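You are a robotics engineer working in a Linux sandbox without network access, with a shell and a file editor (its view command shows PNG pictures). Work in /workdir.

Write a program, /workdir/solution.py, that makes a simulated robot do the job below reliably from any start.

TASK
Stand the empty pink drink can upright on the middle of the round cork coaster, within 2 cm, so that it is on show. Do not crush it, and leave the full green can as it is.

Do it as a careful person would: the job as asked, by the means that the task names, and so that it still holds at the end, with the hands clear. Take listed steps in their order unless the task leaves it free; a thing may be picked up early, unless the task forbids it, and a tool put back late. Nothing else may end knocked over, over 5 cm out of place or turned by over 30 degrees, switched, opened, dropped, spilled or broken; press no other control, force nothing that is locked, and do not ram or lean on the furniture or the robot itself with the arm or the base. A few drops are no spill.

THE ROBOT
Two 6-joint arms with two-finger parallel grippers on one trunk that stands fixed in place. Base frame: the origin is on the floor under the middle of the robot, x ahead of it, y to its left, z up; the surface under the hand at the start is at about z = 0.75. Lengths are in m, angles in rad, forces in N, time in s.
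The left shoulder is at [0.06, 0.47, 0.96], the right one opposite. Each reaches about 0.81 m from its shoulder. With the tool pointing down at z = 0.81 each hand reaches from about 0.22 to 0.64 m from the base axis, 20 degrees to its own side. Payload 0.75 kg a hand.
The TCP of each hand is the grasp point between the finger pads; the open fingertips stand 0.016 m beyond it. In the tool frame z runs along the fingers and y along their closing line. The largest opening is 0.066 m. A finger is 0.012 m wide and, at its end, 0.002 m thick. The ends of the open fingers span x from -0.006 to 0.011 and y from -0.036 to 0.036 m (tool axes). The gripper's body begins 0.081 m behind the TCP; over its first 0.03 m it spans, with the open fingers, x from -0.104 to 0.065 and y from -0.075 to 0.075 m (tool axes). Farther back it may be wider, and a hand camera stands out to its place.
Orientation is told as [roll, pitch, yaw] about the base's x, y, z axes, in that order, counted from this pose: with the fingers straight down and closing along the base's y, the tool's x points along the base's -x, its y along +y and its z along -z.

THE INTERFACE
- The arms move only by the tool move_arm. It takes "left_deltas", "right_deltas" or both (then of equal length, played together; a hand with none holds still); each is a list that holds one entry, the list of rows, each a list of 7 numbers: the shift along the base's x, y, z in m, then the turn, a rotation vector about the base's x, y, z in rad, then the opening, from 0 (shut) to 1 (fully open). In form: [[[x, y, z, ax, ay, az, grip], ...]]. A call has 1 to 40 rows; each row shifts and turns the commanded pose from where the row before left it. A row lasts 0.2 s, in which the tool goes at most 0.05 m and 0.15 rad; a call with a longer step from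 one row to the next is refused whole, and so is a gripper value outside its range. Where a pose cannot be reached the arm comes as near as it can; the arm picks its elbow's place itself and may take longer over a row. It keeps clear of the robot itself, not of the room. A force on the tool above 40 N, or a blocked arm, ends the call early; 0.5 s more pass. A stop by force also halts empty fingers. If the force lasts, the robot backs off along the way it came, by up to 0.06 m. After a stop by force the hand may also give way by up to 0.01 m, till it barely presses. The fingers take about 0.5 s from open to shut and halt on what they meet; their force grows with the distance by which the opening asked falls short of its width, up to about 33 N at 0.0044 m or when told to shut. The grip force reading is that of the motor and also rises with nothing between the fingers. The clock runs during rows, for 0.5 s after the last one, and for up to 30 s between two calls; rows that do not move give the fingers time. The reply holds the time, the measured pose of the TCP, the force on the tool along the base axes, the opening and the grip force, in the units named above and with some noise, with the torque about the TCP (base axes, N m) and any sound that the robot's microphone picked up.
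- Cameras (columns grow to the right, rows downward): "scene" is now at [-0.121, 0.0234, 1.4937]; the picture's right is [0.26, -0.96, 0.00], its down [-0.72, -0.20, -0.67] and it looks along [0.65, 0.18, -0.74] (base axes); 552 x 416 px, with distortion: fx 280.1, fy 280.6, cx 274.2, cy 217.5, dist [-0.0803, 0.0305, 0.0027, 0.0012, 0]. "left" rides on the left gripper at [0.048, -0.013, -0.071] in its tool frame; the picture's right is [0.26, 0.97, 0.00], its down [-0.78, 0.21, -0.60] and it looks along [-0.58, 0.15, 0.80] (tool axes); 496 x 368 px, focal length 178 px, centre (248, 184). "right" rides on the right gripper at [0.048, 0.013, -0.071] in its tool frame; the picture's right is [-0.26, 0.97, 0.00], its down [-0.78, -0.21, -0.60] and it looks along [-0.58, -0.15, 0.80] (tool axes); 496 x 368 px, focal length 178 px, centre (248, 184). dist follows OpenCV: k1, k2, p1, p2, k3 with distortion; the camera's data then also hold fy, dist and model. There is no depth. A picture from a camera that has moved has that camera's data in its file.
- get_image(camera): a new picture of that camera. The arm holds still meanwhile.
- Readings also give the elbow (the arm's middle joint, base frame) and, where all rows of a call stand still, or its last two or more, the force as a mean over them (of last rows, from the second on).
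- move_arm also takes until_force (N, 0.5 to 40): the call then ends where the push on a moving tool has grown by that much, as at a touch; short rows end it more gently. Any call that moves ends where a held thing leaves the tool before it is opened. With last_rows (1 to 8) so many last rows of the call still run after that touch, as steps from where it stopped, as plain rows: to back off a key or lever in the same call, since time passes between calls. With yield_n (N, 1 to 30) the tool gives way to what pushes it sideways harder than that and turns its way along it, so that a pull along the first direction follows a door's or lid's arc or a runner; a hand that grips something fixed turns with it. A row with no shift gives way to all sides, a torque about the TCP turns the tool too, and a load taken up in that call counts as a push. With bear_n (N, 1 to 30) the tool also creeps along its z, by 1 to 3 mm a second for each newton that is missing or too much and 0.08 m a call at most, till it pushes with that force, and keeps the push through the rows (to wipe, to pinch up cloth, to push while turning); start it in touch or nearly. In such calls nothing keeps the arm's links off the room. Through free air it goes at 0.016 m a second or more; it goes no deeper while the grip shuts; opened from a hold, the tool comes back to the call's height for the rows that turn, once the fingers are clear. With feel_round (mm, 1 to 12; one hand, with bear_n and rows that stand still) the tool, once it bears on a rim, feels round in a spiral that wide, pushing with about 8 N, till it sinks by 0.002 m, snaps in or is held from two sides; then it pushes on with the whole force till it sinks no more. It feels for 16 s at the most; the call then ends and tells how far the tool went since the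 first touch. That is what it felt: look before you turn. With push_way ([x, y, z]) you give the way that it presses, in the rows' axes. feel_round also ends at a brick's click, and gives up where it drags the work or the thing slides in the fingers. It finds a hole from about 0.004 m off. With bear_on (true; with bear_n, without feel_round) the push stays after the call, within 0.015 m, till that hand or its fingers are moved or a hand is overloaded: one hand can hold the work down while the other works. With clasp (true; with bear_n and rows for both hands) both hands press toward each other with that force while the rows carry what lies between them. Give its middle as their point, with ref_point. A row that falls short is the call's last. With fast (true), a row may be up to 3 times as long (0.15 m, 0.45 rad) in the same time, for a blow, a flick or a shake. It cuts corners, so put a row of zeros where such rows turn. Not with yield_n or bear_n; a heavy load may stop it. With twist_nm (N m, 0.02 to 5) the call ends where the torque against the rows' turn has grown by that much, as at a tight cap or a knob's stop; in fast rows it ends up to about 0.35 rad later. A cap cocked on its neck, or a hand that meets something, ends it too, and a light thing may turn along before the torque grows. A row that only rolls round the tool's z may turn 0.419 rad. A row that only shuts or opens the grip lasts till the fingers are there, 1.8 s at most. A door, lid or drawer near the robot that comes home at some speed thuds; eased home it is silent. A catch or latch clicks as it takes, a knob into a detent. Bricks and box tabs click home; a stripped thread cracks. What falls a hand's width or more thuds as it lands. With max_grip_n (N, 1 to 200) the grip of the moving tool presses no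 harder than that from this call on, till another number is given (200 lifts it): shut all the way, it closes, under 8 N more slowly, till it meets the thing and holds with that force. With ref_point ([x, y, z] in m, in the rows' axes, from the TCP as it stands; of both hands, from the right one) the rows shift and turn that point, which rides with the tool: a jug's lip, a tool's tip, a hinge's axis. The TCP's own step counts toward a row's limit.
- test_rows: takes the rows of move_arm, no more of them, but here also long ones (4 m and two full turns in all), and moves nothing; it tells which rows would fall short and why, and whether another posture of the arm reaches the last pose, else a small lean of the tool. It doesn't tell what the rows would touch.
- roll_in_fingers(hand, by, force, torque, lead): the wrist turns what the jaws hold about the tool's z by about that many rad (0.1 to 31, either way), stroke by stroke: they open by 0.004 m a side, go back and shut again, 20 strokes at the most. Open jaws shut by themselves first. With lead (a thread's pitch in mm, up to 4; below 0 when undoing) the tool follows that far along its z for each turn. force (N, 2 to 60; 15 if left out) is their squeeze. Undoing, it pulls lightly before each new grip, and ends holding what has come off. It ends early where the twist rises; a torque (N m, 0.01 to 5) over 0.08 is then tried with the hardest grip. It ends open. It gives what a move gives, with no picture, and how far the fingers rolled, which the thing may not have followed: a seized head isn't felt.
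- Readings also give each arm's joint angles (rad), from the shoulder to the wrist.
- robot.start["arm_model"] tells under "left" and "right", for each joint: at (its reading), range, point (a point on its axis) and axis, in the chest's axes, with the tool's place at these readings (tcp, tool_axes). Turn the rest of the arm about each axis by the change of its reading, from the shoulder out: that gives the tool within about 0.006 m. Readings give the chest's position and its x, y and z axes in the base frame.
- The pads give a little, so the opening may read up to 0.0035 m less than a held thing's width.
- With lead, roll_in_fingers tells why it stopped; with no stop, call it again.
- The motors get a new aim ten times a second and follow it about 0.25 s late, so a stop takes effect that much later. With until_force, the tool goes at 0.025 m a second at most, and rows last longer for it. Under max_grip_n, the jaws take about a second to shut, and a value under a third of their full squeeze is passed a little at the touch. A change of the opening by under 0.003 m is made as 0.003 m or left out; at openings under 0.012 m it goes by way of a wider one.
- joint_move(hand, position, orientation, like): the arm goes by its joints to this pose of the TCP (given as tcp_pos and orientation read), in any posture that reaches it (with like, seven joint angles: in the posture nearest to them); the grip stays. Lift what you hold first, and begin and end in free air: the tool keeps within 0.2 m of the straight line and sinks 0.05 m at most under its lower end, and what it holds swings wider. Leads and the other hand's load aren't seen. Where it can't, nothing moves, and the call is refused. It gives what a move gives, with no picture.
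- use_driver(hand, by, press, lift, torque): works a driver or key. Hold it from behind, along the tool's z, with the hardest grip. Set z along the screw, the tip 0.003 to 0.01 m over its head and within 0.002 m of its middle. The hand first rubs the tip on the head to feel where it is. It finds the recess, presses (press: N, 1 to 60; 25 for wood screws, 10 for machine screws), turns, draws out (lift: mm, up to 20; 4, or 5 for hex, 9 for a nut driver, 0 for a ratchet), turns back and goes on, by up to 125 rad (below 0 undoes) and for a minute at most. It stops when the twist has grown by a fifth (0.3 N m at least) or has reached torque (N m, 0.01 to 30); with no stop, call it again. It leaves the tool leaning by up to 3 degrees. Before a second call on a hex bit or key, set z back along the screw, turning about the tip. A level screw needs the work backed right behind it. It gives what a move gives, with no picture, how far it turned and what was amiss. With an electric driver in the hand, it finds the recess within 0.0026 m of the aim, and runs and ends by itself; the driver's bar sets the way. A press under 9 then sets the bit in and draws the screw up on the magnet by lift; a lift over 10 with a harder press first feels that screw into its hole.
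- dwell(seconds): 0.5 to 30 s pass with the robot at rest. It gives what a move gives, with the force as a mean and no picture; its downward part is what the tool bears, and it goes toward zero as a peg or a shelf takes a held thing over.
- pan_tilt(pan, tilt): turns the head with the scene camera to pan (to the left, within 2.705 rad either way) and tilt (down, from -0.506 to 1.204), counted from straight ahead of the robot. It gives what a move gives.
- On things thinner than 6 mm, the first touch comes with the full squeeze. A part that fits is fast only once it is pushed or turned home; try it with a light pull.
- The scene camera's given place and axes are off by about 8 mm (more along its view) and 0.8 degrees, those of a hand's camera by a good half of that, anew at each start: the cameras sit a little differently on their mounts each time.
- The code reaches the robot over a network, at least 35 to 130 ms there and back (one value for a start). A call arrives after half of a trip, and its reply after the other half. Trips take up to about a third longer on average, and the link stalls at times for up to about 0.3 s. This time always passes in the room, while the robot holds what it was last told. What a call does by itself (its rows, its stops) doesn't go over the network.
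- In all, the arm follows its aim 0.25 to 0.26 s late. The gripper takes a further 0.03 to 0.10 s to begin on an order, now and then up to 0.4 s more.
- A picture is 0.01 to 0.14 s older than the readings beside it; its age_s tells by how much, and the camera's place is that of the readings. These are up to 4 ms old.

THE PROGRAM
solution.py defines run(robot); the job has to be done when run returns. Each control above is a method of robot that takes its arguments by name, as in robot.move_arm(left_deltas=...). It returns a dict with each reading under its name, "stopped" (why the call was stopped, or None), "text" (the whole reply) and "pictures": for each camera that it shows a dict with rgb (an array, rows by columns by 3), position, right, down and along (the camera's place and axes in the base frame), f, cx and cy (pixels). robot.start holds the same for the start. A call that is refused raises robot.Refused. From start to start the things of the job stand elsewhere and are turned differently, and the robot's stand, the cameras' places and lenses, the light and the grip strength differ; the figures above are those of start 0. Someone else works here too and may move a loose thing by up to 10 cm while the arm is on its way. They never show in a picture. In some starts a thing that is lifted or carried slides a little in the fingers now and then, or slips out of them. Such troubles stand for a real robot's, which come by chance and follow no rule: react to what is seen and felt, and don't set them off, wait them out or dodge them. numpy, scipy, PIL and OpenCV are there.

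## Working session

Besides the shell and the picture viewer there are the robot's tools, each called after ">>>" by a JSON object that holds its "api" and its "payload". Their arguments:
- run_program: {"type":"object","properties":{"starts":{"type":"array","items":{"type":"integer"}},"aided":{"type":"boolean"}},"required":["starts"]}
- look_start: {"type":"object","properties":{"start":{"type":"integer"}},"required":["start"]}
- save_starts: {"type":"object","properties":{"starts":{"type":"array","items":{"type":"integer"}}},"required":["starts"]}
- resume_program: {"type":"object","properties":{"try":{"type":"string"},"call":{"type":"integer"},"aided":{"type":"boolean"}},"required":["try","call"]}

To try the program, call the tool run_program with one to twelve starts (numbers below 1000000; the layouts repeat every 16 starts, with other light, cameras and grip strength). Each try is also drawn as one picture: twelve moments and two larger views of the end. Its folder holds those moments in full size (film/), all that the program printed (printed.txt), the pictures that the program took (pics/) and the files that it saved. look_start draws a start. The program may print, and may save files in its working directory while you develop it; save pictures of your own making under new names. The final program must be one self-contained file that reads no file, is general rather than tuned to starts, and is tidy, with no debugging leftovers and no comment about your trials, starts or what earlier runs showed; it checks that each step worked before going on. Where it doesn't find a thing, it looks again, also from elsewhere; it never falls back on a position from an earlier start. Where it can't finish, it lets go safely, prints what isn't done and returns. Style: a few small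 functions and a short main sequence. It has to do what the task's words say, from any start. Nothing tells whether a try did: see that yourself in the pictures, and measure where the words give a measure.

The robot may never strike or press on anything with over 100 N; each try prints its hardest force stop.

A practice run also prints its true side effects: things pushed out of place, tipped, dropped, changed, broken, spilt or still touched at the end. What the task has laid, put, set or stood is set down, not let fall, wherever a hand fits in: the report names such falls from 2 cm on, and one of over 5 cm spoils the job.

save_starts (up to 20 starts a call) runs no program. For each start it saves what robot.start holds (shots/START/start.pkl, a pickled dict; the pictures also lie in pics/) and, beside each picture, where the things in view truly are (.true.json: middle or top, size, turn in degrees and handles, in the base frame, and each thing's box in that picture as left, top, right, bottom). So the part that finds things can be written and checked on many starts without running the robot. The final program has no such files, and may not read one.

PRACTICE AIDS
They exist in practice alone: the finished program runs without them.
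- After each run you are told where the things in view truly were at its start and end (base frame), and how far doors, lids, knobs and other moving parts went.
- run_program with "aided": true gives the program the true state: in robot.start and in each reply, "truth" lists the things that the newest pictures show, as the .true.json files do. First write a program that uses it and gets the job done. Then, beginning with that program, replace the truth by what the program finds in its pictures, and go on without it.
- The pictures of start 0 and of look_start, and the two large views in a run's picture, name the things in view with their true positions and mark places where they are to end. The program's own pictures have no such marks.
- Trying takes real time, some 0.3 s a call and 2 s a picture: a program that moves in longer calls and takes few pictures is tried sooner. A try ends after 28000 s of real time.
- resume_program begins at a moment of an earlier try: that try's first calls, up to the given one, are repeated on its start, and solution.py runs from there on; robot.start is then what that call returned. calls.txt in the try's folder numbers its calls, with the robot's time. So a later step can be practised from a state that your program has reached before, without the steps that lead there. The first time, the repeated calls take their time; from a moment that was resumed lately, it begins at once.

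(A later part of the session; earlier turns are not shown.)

>>> {"api": "run_program", "payload": {"starts": [160,161,162,163,164,165,166,167], "aided": true}}

```text
start 160: the program ran to its end; ended at 76 s after 73 calls; force stops 0; side effects: none; picture: runs/025_start160/film.png
truly, at the start (base frame, m): empty drink can middle [0.374, -0.145, 0.807], turned -16.0 degrees; coaster top [0.361, 0.087, 0.756], turned 117.0 degrees; drink can middle [0.415, -0.25, 0.807], turned -90.0 degrees; coaster middle [0.361, 0.087, 0.753], turned 117.0 degrees; earbud case lid middle [0.555, -0.15, 0.771], turned to -0.0 degrees (shut 0.0, open 105.0); earbud case middle [0.555, -0.15, 0.758], turned -98.0 degrees; red usb stick middle [0.565, -0.226, 0.754], turned 45.0 degrees; paint brush middle [0.567, -0.365, 0.758], turned -99.0 degrees; second alt key middle [0.651, -0.238, 0.776], slid to -0.0 (shut 0.0, open 0.004); function key middle [0.65, -0.262, 0.776], slid to -0.0 (shut 0.0, open 0.004); menu key middle [0.649, -0.286, 0.776], slid to -0.0 (shut 0.0, open 0.004); pen middle [0.533, 0.0, 0.755], turned -88.0 degrees; space bar middle [0.654, -0.167, 0.776], slid to -0.0 (shut 0.0, open 0.004); second control key middle [0.648, -0.309, 0.776], slid to -0.0 (shut 0.0, open 0.004); buckle watch strap middle [0.573, 0.118, 0.752], turned to 0.9 degrees (shut -20.0, open 75.0); smart watch middle [0.575, 0.065, 0.755], turned 2.0 degrees
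truly, at the end (base frame, m): empty drink can middle [0.358, 0.085, 0.813], turned -6.0 degrees; coaster top [0.36, 0.087, 0.756], turned 116.0 degrees; drink can middle [0.415, -0.25, 0.807], turned -90.0 degrees; desk lamp middle [0.496, 0.642, 0.955], turned 85.0 degrees; blue pencil middle [0.579, 0.549, 0.819], turned -86.0 degrees; yellow pencil middle [0.592, 0.548, 0.828], turned -86.0 degrees; pen pot middle [0.578, 0.535, 0.799], turned -90.0 degrees; socket block switch middle [0.328, -0.7, 0.791], turned to 7.0 degrees (shut -7.0, open 7.0); paint brush middle [0.567, -0.365, 0.758], turned -99.0 degrees; blue phone middle [0.572, 0.255, 0.754], turned 11.0 degrees; coaster middle [0.36, 0.087, 0.753], turned 116.0 degrees; mouse dock plug middle [0.484, -0.7, 0.805], turned -90.0 degrees; red usb stick middle [0.565, -0.226, 0.754], turned 45.0 degrees; mouse dock lead middle [0.553, -0.607, 0.763]; second control key middle [0.648, -0.309, 0.776], slid to -0.0 (shut 0.0, open 0.004); earbud case lid middle [0.555, -0.15, 0.771], turned to -0.0 degrees (shut 0.0, open 105.0)
truly, parts that move: earbud case lid turns from 0 (shut) to 105 (open) degrees: -0 at the start, -0 to -0 on the way, -0 at the end; second alt key slides from 0 (shut) to 4 (open) mm: -0 at the start, -0 to -0 on the way, -0 at the end; function key slides from 0 (shut) to 4 (open) mm: -0 at the start, -0 to -0 on the way, -0 at the end; menu key slides from 0 (shut) to 4 (open) mm: -0 at the start, -0 to -0 on the way, -0 at the end; space bar slides from 0 (shut) to 4 (open) mm: -0 at the start, -0 to -0 on the way, -0 at the end; second control key slides from 0 (shut) to 4 (open) mm: -0 at the start, -0 to -0 on the way, -0 at the end; buckle watch strap turns from -20 (shut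) to 75 (open) degrees: 0.9 at the start, 0.9 to 0.9 on the way, 0.9 at the end; socket block switch turns from -7 (shut) to 7 (open) degrees: 7 at the start, 7 to 7 on the way, 7 at the end
PLAN right cost 0.41 lean/turn [-0.35 -0.4 ] None
The pink can stands on the middle of the coaster.

start 161: the program ran to its end; ended at 65 s after 59 calls; force stops 0; side effects: none; picture: runs/025_start161/film.png
truly, at the start (base frame, m): empty drink can middle [0.5, 0.104, 0.807], turned -74.0 degrees; coaster top [0.438, 0.246, 0.756], turned -86.0 degrees; drink can middle [0.465, -0.145, 0.807], turned -90.0 degrees; desk lamp middle [0.546, 0.642, 0.955], turned 85.0 degrees; blue pencil middle [0.629, 0.549, 0.819], turned -86.0 degrees; yellow pencil middle [0.642, 0.548, 0.828], turned -86.0 degrees; coaster middle [0.438, 0.246, 0.753], turned -86.0 degrees; pen pot middle [0.628, 0.535, 0.799], turned -90.0 degrees; pen middle [0.583, 0.0, 0.755], turned -88.0 degrees; blue phone middle [0.622, 0.255, 0.754], turned 11.0 degrees; desk lamp switch middle [0.486, 0.69, 0.772], slid to -0.0 (shut 0.0, open 0.002); desk lamp plug middle [0.635, 0.726, 0.9], turned -11.0 degrees; earbud case lid middle [0.605, -0.15, 0.771], turned to -0.0 degrees (shut 0.0, open 105.0); long watch strap middle [0.627, 0.0, 0.752], turned to 0.8 degrees (shut -20.0, open 75.0); smart watch middle [0.625, 0.065, 0.755], turned 2.0 degrees; earbud case middle [0.605, -0.15, 0.758], turned -98.0 degrees
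truly, at the end (base frame, m): empty drink can middle [0.441, 0.242, 0.813], turned -62.0 degrees; coaster top [0.438, 0.246, 0.756], turned -86.0 degrees; coaster middle [0.438, 0.246, 0.753], turned -86.0 degrees; desk lamp middle [0.546, 0.642, 0.955], turned 85.0 degrees; drink can middle [0.465, -0.145, 0.807], turned -90.0 degrees; socket block switch middle [0.378, -0.7, 0.791], turned to 7.0 degrees (shut -7.0, open 7.0); paint brush middle [0.617, -0.365, 0.758], turned -99.0 degrees; blue pencil middle [0.629, 0.549, 0.819], turned -86.0 degrees; yellow pencil middle [0.642, 0.548, 0.828], turned -86.0 degrees; pen pot middle [0.628, 0.535, 0.799], turned -90.0 degrees; mouse dock plug middle [0.534, -0.7, 0.805], turned -90.0 degrees; blue phone middle [0.622, 0.255, 0.754], turned 11.0 degrees
truly, parts that move: desk lamp switch slides from 0 (shut) to 2 (open) mm: -0 at the start, -0 to -0 on the way, -0 at the end; earbud case lid turns from 0 (shut) to 105 (open) degrees: -0 at the start, -0 to -0 on the way, -0 at the end; long watch strap turns from -20 (shut) to 75 (open) degrees: 0.8 at the start, 0.8 to 0.8 on the way, 0.8 at the end; buckle watch strap turns from -20 (shut) to 75 (open) degrees: 0.9 at the start, 0.9 to 0.9 on the way, 0.9 at the end; socket block switch turns from -7 (shut) to 7 (open) degrees: 7 at the start, 7 to 7 on the way, 7 at the end; control key slides from 0 (shut) to 4 (open) mm: -0 at the start, -0 to -0 on the way, -0 at the end; system key slides from 0 (shut) to 4 (open) mm: -0 at the start, -0 to -0 on the way, -0 at the end; shift key slides from 0 (shut) to 4 (open) mm: -0 at the start, -0 to -0 on the way, -0 at the end
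PLAN left cost 0.20 lean/turn [-0.2  0. ] None
The pink can stands on the middle of the coaster.

start 162: the program ran to its end; ended at 158 s after 133 calls; force stops 0; side effects: none; picture: runs/025_start162/film.png
truly, at the start (base frame, m): empty drink can middle [0.385, -0.016, 0.807], turned -168.0 degrees; coaster top [0.382, 0.246, 0.756], turned -21.0 degrees; drink can middle [0.415, -0.202, 0.807], turned -90.0 degrees; coaster middle [0.382, 0.246, 0.753], turned -21.0 degrees; pen middle [0.533, 0.0, 0.755], turned -88.0 degrees; long watch strap middle [0.577, 0.0, 0.752], turned to 0.8 degrees (shut -20.0, open 75.0); earbud case lid middle [0.555, -0.15, 0.771], turned to -0.0 degrees (shut 0.0, open 105.0); smart watch middle [0.575, 0.065, 0.755], turned 2.0 degrees; blue phone middle [0.572, 0.255, 0.754], turned 11.0 degrees; earbud case middle [0.555, -0.15, 0.758], turned -98.0 degrees; buckle watch strap middle [0.573, 0.118, 0.752], turned to 0.9 degrees (shut -20.0, open 75.0); red usb stick middle [0.565, -0.226, 0.754], turned 45.0 degrees; control key middle [0.659, -0.048, 0.776], slid to -0.0 (shut 0.0, open 0.004); system key middle [0.658, -0.071, 0.776], slid to -0.0 (shut 0.0, open 0.004); alt key middle [0.657, -0.095, 0.776], slid to -0.0 (shut 0.0, open 0.004)
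truly, at the end (base frame, m): empty drink can middle [0.379, 0.247, 0.813], turned -134.0 degrees; coaster middle [0.381, 0.246, 0.753], turned -21.0 degrees; drink can middle [0.415, -0.202, 0.807], turned -90.0 degrees; desk lamp middle [0.496, 0.642, 0.955], turned 85.0 degrees; blue pencil middle [0.579, 0.549, 0.819], turned -86.0 degrees; yellow pencil middle [0.592, 0.548, 0.828], turned -86.0 degrees; paint brush middle [0.567, -0.365, 0.758], turned -99.0 degrees; socket block switch middle [0.328, -0.7, 0.791], turned to 7.0 degrees (shut -7.0, open 7.0); pen pot middle [0.578, 0.535, 0.799], turned -90.0 degrees; blue phone middle [0.572, 0.255, 0.754], turned 11.0 degrees; mouse dock plug middle [0.484, -0.7, 0.805], turned -90.0 degrees; red usb stick middle [0.565, -0.226, 0.754], turned 45.0 degrees; mouse dock lead middle [0.553, -0.607, 0.763]; earbud case lid middle [0.555, -0.15, 0.771], turned to -0.0 degrees (shut 0.0, open 105.0); second control key middle [0.648, -0.309, 0.776], slid to -0.0 (shut 0.0, open 0.004)
truly, parts that move: long watch strap turns from -20 (shut) to 75 (open) degrees: 0.8 at the start, 0.8 to 0.8 on the way, 0.8 at the end; earbud case lid turns from 0 (shut) to 105 (open) degrees: -0 at the start, -0 to -0 on the way, -0 at the end; buckle watch strap turns from -20 (shut) to 75 (open) degrees: 0.9 at the start, 0.9 to 0.9 on the way, 0.9 at the end; control key slides from 0 (shut) to 4 (open) mm: -0 at the start, -0 to -0 on the way, -0 at the end; system key slides from 0 (shut) to 4 (open) mm: -0 at the start, -0 to -0 on the way, -0 at the end; alt key slides from 0 (shut) to 4 (open) mm: -0 at the start, -0 to -0 on the way, -0 at the end; desk lamp switch slides from 0 (shut) to 2 (open) mm: -0 at the start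, -0 to -0 on the way, -0 at the end; second control key slides from 0 (shut) to 4 (open) mm: -0 at the start, -0 to -0 on the way, -0 at the end
PLAN left cost 0.25 lean/turn [-0.25  0.  ] None
SETBACK the can is no longer where it was
PLAN right cost 0.67 lean/turn [-0.3  0. ] [462.0 -7.5 750.0]
PLAN left cost 0.35 lean/turn [-0.35  0.  ] None
The pink can stands on the middle of the coaster.

start 163: the program ran to its end; ended at 69 s after 65 calls; force stops 0; side effects: none; picture: runs/025_start163/film.png
truly, at the start (base frame, m): empty drink can middle [0.436, -0.056, 0.807], turned -117.0 degrees; coaster top [0.337, 0.192, 0.756], turned 129.0 degrees; coaster middle [0.337, 0.192, 0.753], turned 129.0 degrees; drink can middle [0.415, -0.184, 0.807], turned -90.0 degrees; blue phone middle [0.572, 0.255, 0.754], turned 11.0 degrees; buckle watch strap middle [0.573, 0.118, 0.752], turned to 0.9 degrees (shut -20.0, open 75.0); smart watch middle [0.575, 0.065, 0.755], turned 2.0 degrees; pen middle [0.533, 0.0, 0.755], turned -88.0 degrees; earbud case lid middle [0.555, -0.15, 0.771], turned to -0.0 degrees (shut 0.0, open 105.0); earbud case middle [0.555, -0.15, 0.758], turned -98.0 degrees; long watch strap middle [0.577, 0.0, 0.752], turned to 0.8 degrees (shut -20.0, open 75.0); blue pencil middle [0.579, 0.549, 0.819], turned -86.0 degrees; yellow pencil middle [0.592, 0.548, 0.828], turned -86.0 degrees; pen pot middle [0.578, 0.535, 0.799], turned -90.0 degrees; red usb stick middle [0.565, -0.226, 0.754], turned 45.0 degrees; desk lamp middle [0.496, 0.642, 0.955], turned 85.0 degrees
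truly, at the end (base frame, m): empty drink can middle [0.336, 0.193, 0.813], turned -100.0 degrees; drink can middle [0.415, -0.184, 0.807], turned -90.0 degrees; desk lamp middle [0.496, 0.642, 0.955], turned 85.0 degrees; coaster middle [0.338, 0.191, 0.753], turned 129.0 degrees; blue pencil middle [0.579, 0.549, 0.819], turned -86.0 degrees; paint brush middle [0.567, -0.365, 0.758], turned -99.0 degrees; yellow pencil middle [0.592, 0.548, 0.828], turned -86.0 degrees; socket block switch middle [0.328, -0.7, 0.791], turned to 7.0 degrees (shut -7.0, open 7.0); pen pot middle [0.578, 0.535, 0.799], turned -90.0 degrees; blue phone middle [0.572, 0.255, 0.754], turned 11.0 degrees; red usb stick middle [0.565, -0.226, 0.754], turned 45.0 degrees; mouse dock plug middle [0.484, -0.7, 0.805], turned -90.0 degrees; mouse dock lead middle [0.553, -0.607, 0.763]; earbud case lid middle [0.555, -0.15, 0.771], turned to -0.0 degrees (shut 0.0, open 105.0); second control key middle [0.648, -0.309, 0.776], slid to -0.0 (shut 0.0, open 0.004); earbud case middle [0.555, -0.15, 0.758], turned -98.0 degrees
truly, parts that move: buckle watch strap turns from -20 (shut) to 75 (open) degrees: 0.9 at the start, 0.9 to 0.9 on the way, 0.9 at the end; earbud case lid turns from 0 (shut) to 105 (open) degrees: -0 at the start, -0 to -0 on the way, -0 at the end; long watch strap turns from -20 (shut) to 75 (open) degrees: 0.8 at the start, 0.8 to 0.8 on the way, 0.8 at the end; desk lamp switch slides from 0 (shut) to 2 (open) mm: -0 at the start, -0 to -0 on the way, -0 at the end; second control key slides from 0 (shut) to 4 (open) mm: -0 at the start, -0 to -0 on the way, -0 at the end; socket block switch turns from -7 (shut) to 7 (open) degrees: 7 at the start, 7 to 7 on the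 way, 7 at the end; control key slides from 0 (shut) to 4 (open) mm: -0 at the start, -0 to -0 on the way, -0 at the end; system key slides from 0 (shut) to 4 (open) mm: -0 at the start, -0 to -0 on the way, -0 at the end
PLAN left cost 0.42 lean/turn [-0.4  0. ] None
The pink can stands on the middle of the coaster.

start 164: the program ran to its end; ended at 76 s after 68 calls; force stops 0; side effects: none; picture: runs/025_start164/film.png
truly, at the start (base frame, m): empty drink can middle [0.31, 0.147, 0.807], turned -73.0 degrees; coaster top [0.45, 0.295, 0.756], turned 92.0 degrees; drink can middle [0.415, -0.066, 0.807], turned -90.0 degrees; pen middle [0.533, 0.1, 0.755], turned -88.0 degrees; earbud case lid middle [0.555, -0.05, 0.771], turned to -0.0 degrees (shut 0.0, open 105.0); earbud case middle [0.555, -0.05, 0.758], turned -98.0 degrees; desk lamp middle [0.496, 0.742, 0.955], turned 85.0 degrees; coaster middle [0.45, 0.295, 0.753], turned 92.0 degrees; long watch strap middle [0.577, 0.1, 0.752], turned to 0.8 degrees (shut -20.0, open 75.0); blue pencil middle [0.579, 0.649, 0.819], turned -86.0 degrees; smart watch middle [0.575, 0.165, 0.755], turned 2.0 degrees; yellow pencil middle [0.592, 0.648, 0.828], turned -86.0 degrees; red usb stick middle [0.565, -0.126, 0.754], turned 45.0 degrees; pen pot middle [0.578, 0.635, 0.799], turned -90.0 degrees; blue phone middle [0.572, 0.355, 0.754], turned 11.0 degrees; buckle watch strap middle [0.573, 0.218, 0.752], turned to 0.9 degrees (shut -20.0, open 75.0)
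truly, at the end (base frame, m): empty drink can middle [0.453, 0.293, 0.813], turned -51.0 degrees; coaster top [0.449, 0.295, 0.756], turned 93.0 degrees; socket block switch middle [0.328, -0.6, 0.791], turned to 7.0 degrees (shut -7.0, open 7.0); coaster middle [0.449, 0.295, 0.753], turned 93.0 degrees; mouse dock plug middle [0.484, -0.6, 0.805], turned -90.0 degrees; mouse dock lead middle [0.553, -0.507, 0.763]; blue phone middle [0.572, 0.355, 0.754], turned 11.0 degrees; paint brush middle [0.567, -0.265, 0.758], turned -99.0 degrees; drink can middle [0.415, -0.066, 0.807], turned -90.0 degrees; desk lamp middle [0.496, 0.742, 0.955], turned 85.0 degrees; buckle watch strap middle [0.573, 0.218, 0.752], turned to 0.9 degrees (shut -20.0, open 75.0); pen pot middle [0.578, 0.635, 0.799], turned -90.0 degrees
truly, parts that move: earbud case lid turns from 0 (shut) to 105 (open) degrees: -0 at the start, -0 to -0 on the way, -0 at the end; long watch strap turns from -20 (shut) to 75 (open) degrees: 0.8 at the start, 0.8 to 0.8 on the way, 0.8 at the end; buckle watch strap turns from -20 (shut) to 75 (open) degrees: 0.9 at the start, 0.9 to 0.9 on the way, 0.9 at the end; system key slides from 0 (shut) to 4 (open) mm: -0 at the start, -0 to -0 on the way, -0 at the end; alt key slides from 0 (shut) to 4 (open) mm: -0 at the start, -0 to -0 on the way, -0 at the end; control key slides from 0 (shut) to 4 (open) mm: -0 at the start, -0 to -0 on the way, -0 at the end; socket block switch turns from -7 (shut) to 7 (open) degrees: 7 at the start, 7 to 7 on the way, 7 at the end; shift key slides from 0 (shut) to 4 (open) mm: -0 at the start, -0 to -0 on the way, -0 at the end
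PLAN left cost 0.15 lean/turn [-0.15  0.  ] None
SETBACK the can is no longer where it was
PLAN left cost 0.15 lean/turn [-0.15  0.  ] None
The pink can stands on the middle of the coaster.

start 165: the program ran to its end; ended at 86 s after 75 calls; force stops 0; side effects: none; picture: runs/025_start165/film.png
truly, at the start (base frame, m): empty drink can middle [0.486, -0.107, 0.807], turned 105.0 degrees; coaster top [0.435, 0.193, 0.756], turned 19.0 degrees; drink can middle [0.396, -0.2, 0.807], turned -90.0 degrees; coaster middle [0.435, 0.193, 0.753], turned 19.0 degrees; pen middle [0.583, 0.1, 0.755], turned -88.0 degrees; buckle watch strap middle [0.623, 0.218, 0.752], turned to 0.9 degrees (shut -20.0, open 75.0); smart watch middle [0.625, 0.165, 0.755], turned 2.0 degrees; earbud case lid middle [0.605, -0.05, 0.771], turned to -0.0 degrees (shut 0.0, open 105.0); earbud case middle [0.605, -0.05, 0.758], turned -98.0 degrees; red usb stick middle [0.615, -0.126, 0.754], turned 45.0 degrees; blue phone middle [0.622, 0.355, 0.754], turned 11.0 degrees; long watch strap middle [0.627, 0.1, 0.752], turned to 0.8 degrees (shut -20.0, open 75.0); paint brush middle [0.617, -0.265, 0.758], turned -99.0 degrees; second alt key middle [0.701, -0.138, 0.776], slid to -0.0 (shut 0.0, open 0.004); function key middle [0.7, -0.162, 0.776], slid to -0.0 (shut 0.0, open 0.004); space bar middle [0.704, -0.067, 0.776], slid to -0.0 (shut 0.0, open 0.004)
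truly, at the end (base frame, m): empty drink can middle [0.434, 0.193, 0.813], turned 111.0 degrees; drink can middle [0.396, -0.2, 0.807], turned -90.0 degrees; socket block switch middle [0.378, -0.6, 0.791], turned to 7.0 degrees (shut -7.0, open 7.0); coaster middle [0.436, 0.192, 0.753], turned 19.0 degrees; mouse dock plug middle [0.534, -0.6, 0.805], turned -90.0 degrees; mouse dock lead middle [0.603, -0.507, 0.763]; blue phone middle [0.622, 0.355, 0.754], turned 11.0 degrees; paint brush middle [0.617, -0.265, 0.758], turned -99.0 degrees; desk lamp middle [0.546, 0.742, 0.955], turned 85.0 degrees
truly, parts that move: buckle watch strap turns from -20 (shut) to 75 (open) degrees: 0.9 at the start, 0.9 to 0.9 on the way, 0.9 at the end; earbud case lid turns from 0 (shut) to 105 (open) degrees: -0 at the start, -0 to -0 on the way, -0 at the end; long watch strap turns from -20 (shut) to 75 (open) degrees: 0.8 at the start, 0.8 to 0.8 on the way, 0.8 at the end; second alt key slides from 0 (shut) to 4 (open) mm: -0 at the start, -0 to -0 on the way, -0 at the end; function key slides from 0 (shut) to 4 (open) mm: -0 at the start, -0 to -0 on the way, -0 at the end; space bar slides from 0 (shut) to 4 (open) mm: -0 at the start, -0 to -0 on the way, -0 at the end; menu key slides from 0 (shut) to 4 (open) mm: -0 at the start, -0 to -0 on the way, -0 at the end; second control key slides from 0 (shut) to 4 (open) mm: -0 at the start, -0 to -0 on the way, -0 at the end
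PLAN right cost 0.74 lean/turn [-0.35 -0.4 ] [470.6 -10.8 750.0]
SETBACK the can is no longer where it was
PLAN left cost 0.98 lean/turn [-0.6  0. ] None
The pink can stands on the middle of the coaster.

start 166: the program ran to its end; ended at 67 s after 62 calls; force stops 0; side effects: none; picture: runs/025_start166/film.png
truly, at the start (base frame, m): empty drink can middle [0.485, 0.065, 0.807], turned 57.0 degrees; coaster top [0.439, 0.213, 0.756], turned -24.0 degrees; socket block switch middle [0.378, -0.65, 0.791], turned to 7.0 degrees (shut -7.0, open 7.0); mouse dock plug middle [0.534, -0.65, 0.805], turned -90.0 degrees; coaster middle [0.439, 0.213, 0.753], turned -24.0 degrees; mouse dock lead middle [0.603, -0.557, 0.763]; blue phone middle [0.622, 0.305, 0.754], turned 11.0 degrees; buckle watch strap middle [0.623, 0.168, 0.752], turned to 0.9 degrees (shut -20.0, open 75.0); smart watch middle [0.625, 0.115, 0.755], turned 2.0 degrees; pen middle [0.583, 0.05, 0.755], turned -88.0 degrees; long watch strap middle [0.627, 0.05, 0.752], turned to 0.8 degrees (shut -20.0, open 75.0); paint brush middle [0.617, -0.315, 0.758], turned -99.0 degrees; blue pencil middle [0.629, 0.599, 0.819], turned -86.0 degrees; pen pot middle [0.628, 0.585, 0.799], turned -90.0 degrees; yellow pencil middle [0.642, 0.598, 0.828], turned -86.0 degrees
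truly, at the end (base frame, m): empty drink can middle [0.438, 0.212, 0.813], turned 65.0 degrees; socket block switch middle [0.378, -0.65, 0.791], turned to 7.0 degrees (shut -7.0, open 7.0); coaster middle [0.439, 0.212, 0.753], turned -24.0 degrees; drink can middle [0.465, -0.153, 0.807], turned -90.0 degrees; desk lamp middle [0.546, 0.692, 0.955], turned 85.0 degrees; mouse dock plug middle [0.534, -0.65, 0.805], turned -90.0 degrees; paint brush middle [0.617, -0.315, 0.758], turned -99.0 degrees; mouse dock lead middle [0.603, -0.557, 0.763]; blue phone middle [0.622, 0.305, 0.754], turned 11.0 degrees; blue pencil middle [0.629, 0.599, 0.819], turned -86.0 degrees; yellow pencil middle [0.642, 0.598, 0.828], turned -86.0 degrees; pen pot middle [0.628, 0.585, 0.799], turned -90.0 degrees
truly, parts that move: socket block switch turns from -7 (shut) to 7 (open) degrees: 7 at the start, 7 to 7 on the way, 7 at the end; buckle watch strap turns from -20 (shut) to 75 (open) degrees: 0.9 at the start, 0.9 to 0.9 on the way, 0.9 at the end; long watch strap turns from -20 (shut) to 75 (open) degrees: 0.8 at the start, 0.8 to 0.8 on the way, 0.8 at the end; earbud case lid turns from 0 (shut) to 105 (open) degrees: -0 at the start, -0 to -0 on the way, -0 at the end; shift key slides from 0 (shut) to 4 (open) mm: -0 at the start, -0 to -0 on the way, -0 at the end; space bar slides from 0 (shut) to 4 (open) mm: -0 at the start, -0 to -0 on the way, -0 at the end; one key slides from 0 (shut) to 4 (open) mm: -0 at the start, -0 to -0 on the way, -0 at the end; control key slides from 0 (shut) to 4 (open) mm: -0 at the start, -0 to -0 on the way, -0 at the end
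PLAN left cost 0.25 lean/turn [-0.25  0.  ] None
The pink can stands on the middle of the coaster.

start 167: the program ran to its end; ended at 67 s after 62 calls; force stops 0; side effects: none; picture: runs/025_start167/film.png
truly, at the start (base frame, m): empty drink can middle [0.382, -0.254, 0.807], turned -22.0 degrees; coaster top [0.445, -0.095, 0.756], turned 178.0 degrees; drink can middle [0.415, -0.352, 0.807], turned -90.0 degrees; coaster middle [0.445, -0.095, 0.753], turned 178.0 degrees; pen middle [0.533, 0.0, 0.755], turned -88.0 degrees; paint brush middle [0.567, -0.365, 0.758], turned -99.0 degrees; long watch strap middle [0.577, 0.0, 0.752], turned to 0.8 degrees (shut -20.0, open 75.0); smart watch middle [0.575, 0.065, 0.755], turned 2.0 degrees; earbud case lid middle [0.555, -0.15, 0.771], turned to -0.0 degrees (shut 0.0, open 105.0); earbud case middle [0.555, -0.15, 0.758], turned -98.0 degrees; red usb stick middle [0.565, -0.226, 0.754], turned 45.0 degrees; buckle watch strap middle [0.573, 0.118, 0.752], turned to 0.9 degrees (shut -20.0, open 75.0); second control key middle [0.648, -0.309, 0.776], slid to -0.0 (shut 0.0, open 0.004); menu key middle [0.649, -0.285, 0.776], slid to -0.0 (shut 0.0, open 0.004); function key middle [0.65, -0.262, 0.776], slid to -0.0 (shut 0.0, open 0.004); second shift key middle [0.667, -0.296, 0.776], slid to -0.0 (shut 0.0, open 0.004)
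truly, at the end (base frame, m): empty drink can middle [0.444, -0.096, 0.813], turned -13.0 degrees; drink can middle [0.415, -0.352, 0.807], turned -90.0 degrees; desk lamp middle [0.496, 0.642, 0.955], turned 85.0 degrees; blue pencil middle [0.579, 0.549, 0.819], turned -86.0 degrees; yellow pencil middle [0.592, 0.548, 0.828], turned -86.0 degrees; socket block switch middle [0.328, -0.7, 0.791], turned to 7.0 degrees (shut -7.0, open 7.0); paint brush middle [0.567, -0.365, 0.758], turned -99.0 degrees; pen pot middle [0.578, 0.535, 0.799], turned -90.0 degrees; blue phone middle [0.572, 0.255, 0.754], turned 11.0 degrees; mouse dock plug middle [0.484, -0.7, 0.805], turned -90.0 degrees; red usb stick middle [0.565, -0.226, 0.754], turned 45.0 degrees; mouse dock lead middle [0.553, -0.607, 0.763]; coaster middle [0.443, -0.096, 0.753], turned 178.0 degrees; earbud case lid middle [0.555, -0.15, 0.771], turned to -0.0 degrees (shut 0.0, open 105.0); second control key middle [0.648, -0.309, 0.776], slid to -0.0 (shut 0.0, open 0.004)
truly, parts that move: long watch strap turns from -20 (shut) to 75 (open) degrees: 0.8 at the start, 0.8 to 0.8 on the way, 0.8 at the end; earbud case lid turns from 0 (shut) to 105 (open) degrees: -0 at the start, -0 to -0 on the way, -0 at the end; buckle watch strap turns from -20 (shut) to 75 (open) degrees: 0.9 at the start, 0.9 to 0.9 on the way, 0.9 at the end; second control key slides from 0 (shut) to 4 (open) mm: -0 at the start, -0 to -0 on the way, -0 at the end; menu key slides from 0 (shut) to 4 (open) mm: -0 at the start, -0 to -0 on the way, -0 at the end; function key slides from 0 (shut) to 4 (open) mm: -0 at the start, -0 to -0 on the way, -0 at the end; second shift key slides from 0 (shut) to 4 (open) mm: -0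 at the start, -0 to -0 on the way, -0 at the end; socket block switch turns from -7 (shut) to 7 (open) degrees: 7 at the start, 7 to 7 on the way, 7 at the end
PLAN right cost 0.22 lean/turn [-0.15  0.4 ] None
The pink can stands on the middle of the coaster.
```

```bash
cd /workdir && python3 dev/report.py 25 25; grep -h -E "^(sliding|risen|twisted|NIP)" runs/025_start16{0,1,3,4}/log.txt | cut -c1-190
```

```text
025_start160 plans 1 straddle 6 held 11 cNone 0 nip ['1', '7', '1'] mingap 64.2 maxtilt 2 maxF 34 scene (-0.7 -0.2) []
025_start161 plans 1 straddle 6 held 9 cNone 2 nip ['1'] mingap 64.7 maxtilt 3 maxF 26 scene (4.5 -3.2) []
025_start162 plans 3 straddle 14 held 17 cNone 6 nip ['1', '1', '7', '1'] mingap 64.2 maxtilt 4 maxF 39 scene (-1.3 1.8) ['the can is no longer where it wa']
025_start163 plans 1 straddle 6 held 12 cNone 10 nip ['1'] mingap 63.5 maxtilt 2 maxF 29 scene (0.6 1.6) []
025_start164 plans 2 straddle 8 held 7 cNone 0 nip ['1'] mingap 63.3 maxtilt 2 maxF 18 scene (5.9 -0.8) ['the can is no longer where it wa']
025_start165 plans 2 straddle 8 held 11 cNone 8 nip ['1'] mingap 64.7 maxtilt 3 maxF 28 scene (1.5 2.9) ['the can is no longer where it wa']
025_start166 plans 1 straddle 6 held 9 cNone 2 nip ['1'] mingap 63.6 maxtilt 3 maxF 24 scene (1.5 0.5) []
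025_start167 plans 1 straddle 6 held 9 cNone 6 nip ['1'] mingap 63.4 maxtilt 2 maxF 32 scene (2.8 -0.8) []
NIP 1 0.0642
NIP 7 0.064
NIP 1 0.0634
sliding can=[356.6 82.6 756.5]/[3.8 -2.6] off(x -1.9 y 0.9 d 43.2) gap 66.0/0.0 F[10 20 -3] t59 TRUE[357 86 814] 0 rel -7 | cal 0.99 [-4.1 -1.6 1.5];pink can 0.98 0.98
sliding can=[355.6 82.0 756.3]/[4.2 -2.7] off(x -1.9 y 0.8 d 24.2) gap 66.0/0.0 F[-3 -3 -8] t63 TRUE[358 85 814] 0 rel -7 | cal 0.97 [-4.0 -1.5 1.5];pink can 0.84 0.97
sliding can=[354.4 82.6 757.2]/[4.4 -2.5] off(x -1.1 y 1.1 d 13.7) gap 66.0/0.0 F[2 3 -8] t64 TRUE[358 85 814] 0 rel -7 | cal 0.99 [-4.1 -1.5 1.5];pink can 0.78 0.92
sliding can=[353.2 83.3 756.4]/[4.1 -2.3] off(x -0.4 y 2.2 d -0.5) gap 66.0/0.0 F[-1 -1 -9] t66 TRUE[358 85 813] 0 rel -7 | cal 1.00 [-4.1 -1.3 1.5];pink can 0.71 0.89
risen gap 66.0/0.0 F[16 29 7] t71 TRUE[358 85 813] 0 rel -7 | 
NIP 1 0.0647
sliding can=[441.2 239.8 756.5]/[0.5 1.4] off(x 0.1 y -0.1 d 27.7) gap 65.9/0.0 F[17 -9 -4] t53 TRUE[441 242 813] 0 rel 9 | cal 1.00 [-2.6 -0.6 2.9];pink can 0.76 0.81
sliding can=[441.6 239.7 755.9]/[0.3 1.1] off(x -5.7 y -0.6 d 19.0) gap 65.9/0.0 F[4 -2 -9] t55 TRUE[441 242 814] 0 rel 10 | cal 1.00 [-2.5 -0.7 3.0];pink can 0.74 0.84
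sliding can=[440.3 238.7 756.6]/[0.6 1.4] off(x -5.6 y -1.0 d 7.1) gap 65.9/0.1 F[0 -1 -9] t57 TRUE[441 242 813] 0 rel 9 | cal 1.00 [-2.6 -0.7 2.9];pink can 0.68 0.84
risen gap 65.9/0.1 F[16 -8 2] t61 TRUE[441 242 813] 0 rel 9 | 
NIP 1 0.0638
sliding can=[335.9 195.0 756.5]/[3.2 2.4] off(x -2.8 y -0.8 d 24.2) gap 66.0/0.0 F[0 -2 -8] t59 TRUE[336 193 814] 0 rel 9 | cal 0.99 [-6.2 0.6 2.9];pink can 0.90 0.97
sliding can=[334.8 194.8 756.3]/[3.4 2.6] off(x -3.2 y -0.9 d 13.5) gap 66.0/0.1 F[-1 0 -11] t61 TRUE[336 193 814] 1 rel 9 | cal 1.00 [-6.2 0.6 3.0];pink can 0.80 0.92
sliding can=[332.7 193.6 755.9]/[3.4 2.2] off(x -1.9 y -3.4 d -0.2) gap 66.0/0.1 F[-1 0 -10] t63 TRUE[336 193 813] 0 rel 9 | cal 1.00 [-6.2 0.6 2.9];pink can 0.72 0.89
risen gap 66.0/0.1 F[0 -1 -11] t66 TRUE[336 193 813] 0 rel 9 | 
risen gap 66.0/0.0 F[0 -2 -9] t16 TRUE[365 219 807] 0 rel -2 | 
NIP 1 0.0634
sliding can=[457.2 290.2 756.2]/[-2.2 0.2] off(x -2.1 y -0.2 d 32.2) gap 66.0/0.0 F[6 -2 -7] t64 TRUE[453 293 813] 0 rel 12 | cal 1.00 [-2.4 -2.7 2.4];pink can 0.80 0.87
sliding can=[457.7 289.8 756.8]/[-2.3 0.3] off(x -2.9 y -0.7 d 20.9) gap 66.0/0.0 F[5 -2 -9] t65 TRUE[453 293 814] 0 rel 12 | cal 1.00 [-2.3 -2.7 2.4];pink can 0.76 0.90
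sliding can=[457.9 289.7 757.3]/[-2.2 0.4] off(x -4.7 y 1.0 d 9.5) gap 66.0/0.0 F[-1 0 -10] t67 TRUE[453 293 813] 0 rel 12 | cal 1.00 [-2.4 -2.9 2.4];pink can 0.71 0.86
sliding can=[458.6 289.9 757.8]/[-2.2 0.3] off(x -4.7 y -0.0 d -3.9) gap 66.0/0.1 F[1 0 -10] t69 TRUE[453 293 813] 0 rel 12 | cal 1.00 [-2.3 -2.9 2.5];pink can 0.68 0.84
risen gap 66.0/0.1 F[16 -7 2] t73 TRUE[453 293 813] 0 rel 12 | 
```

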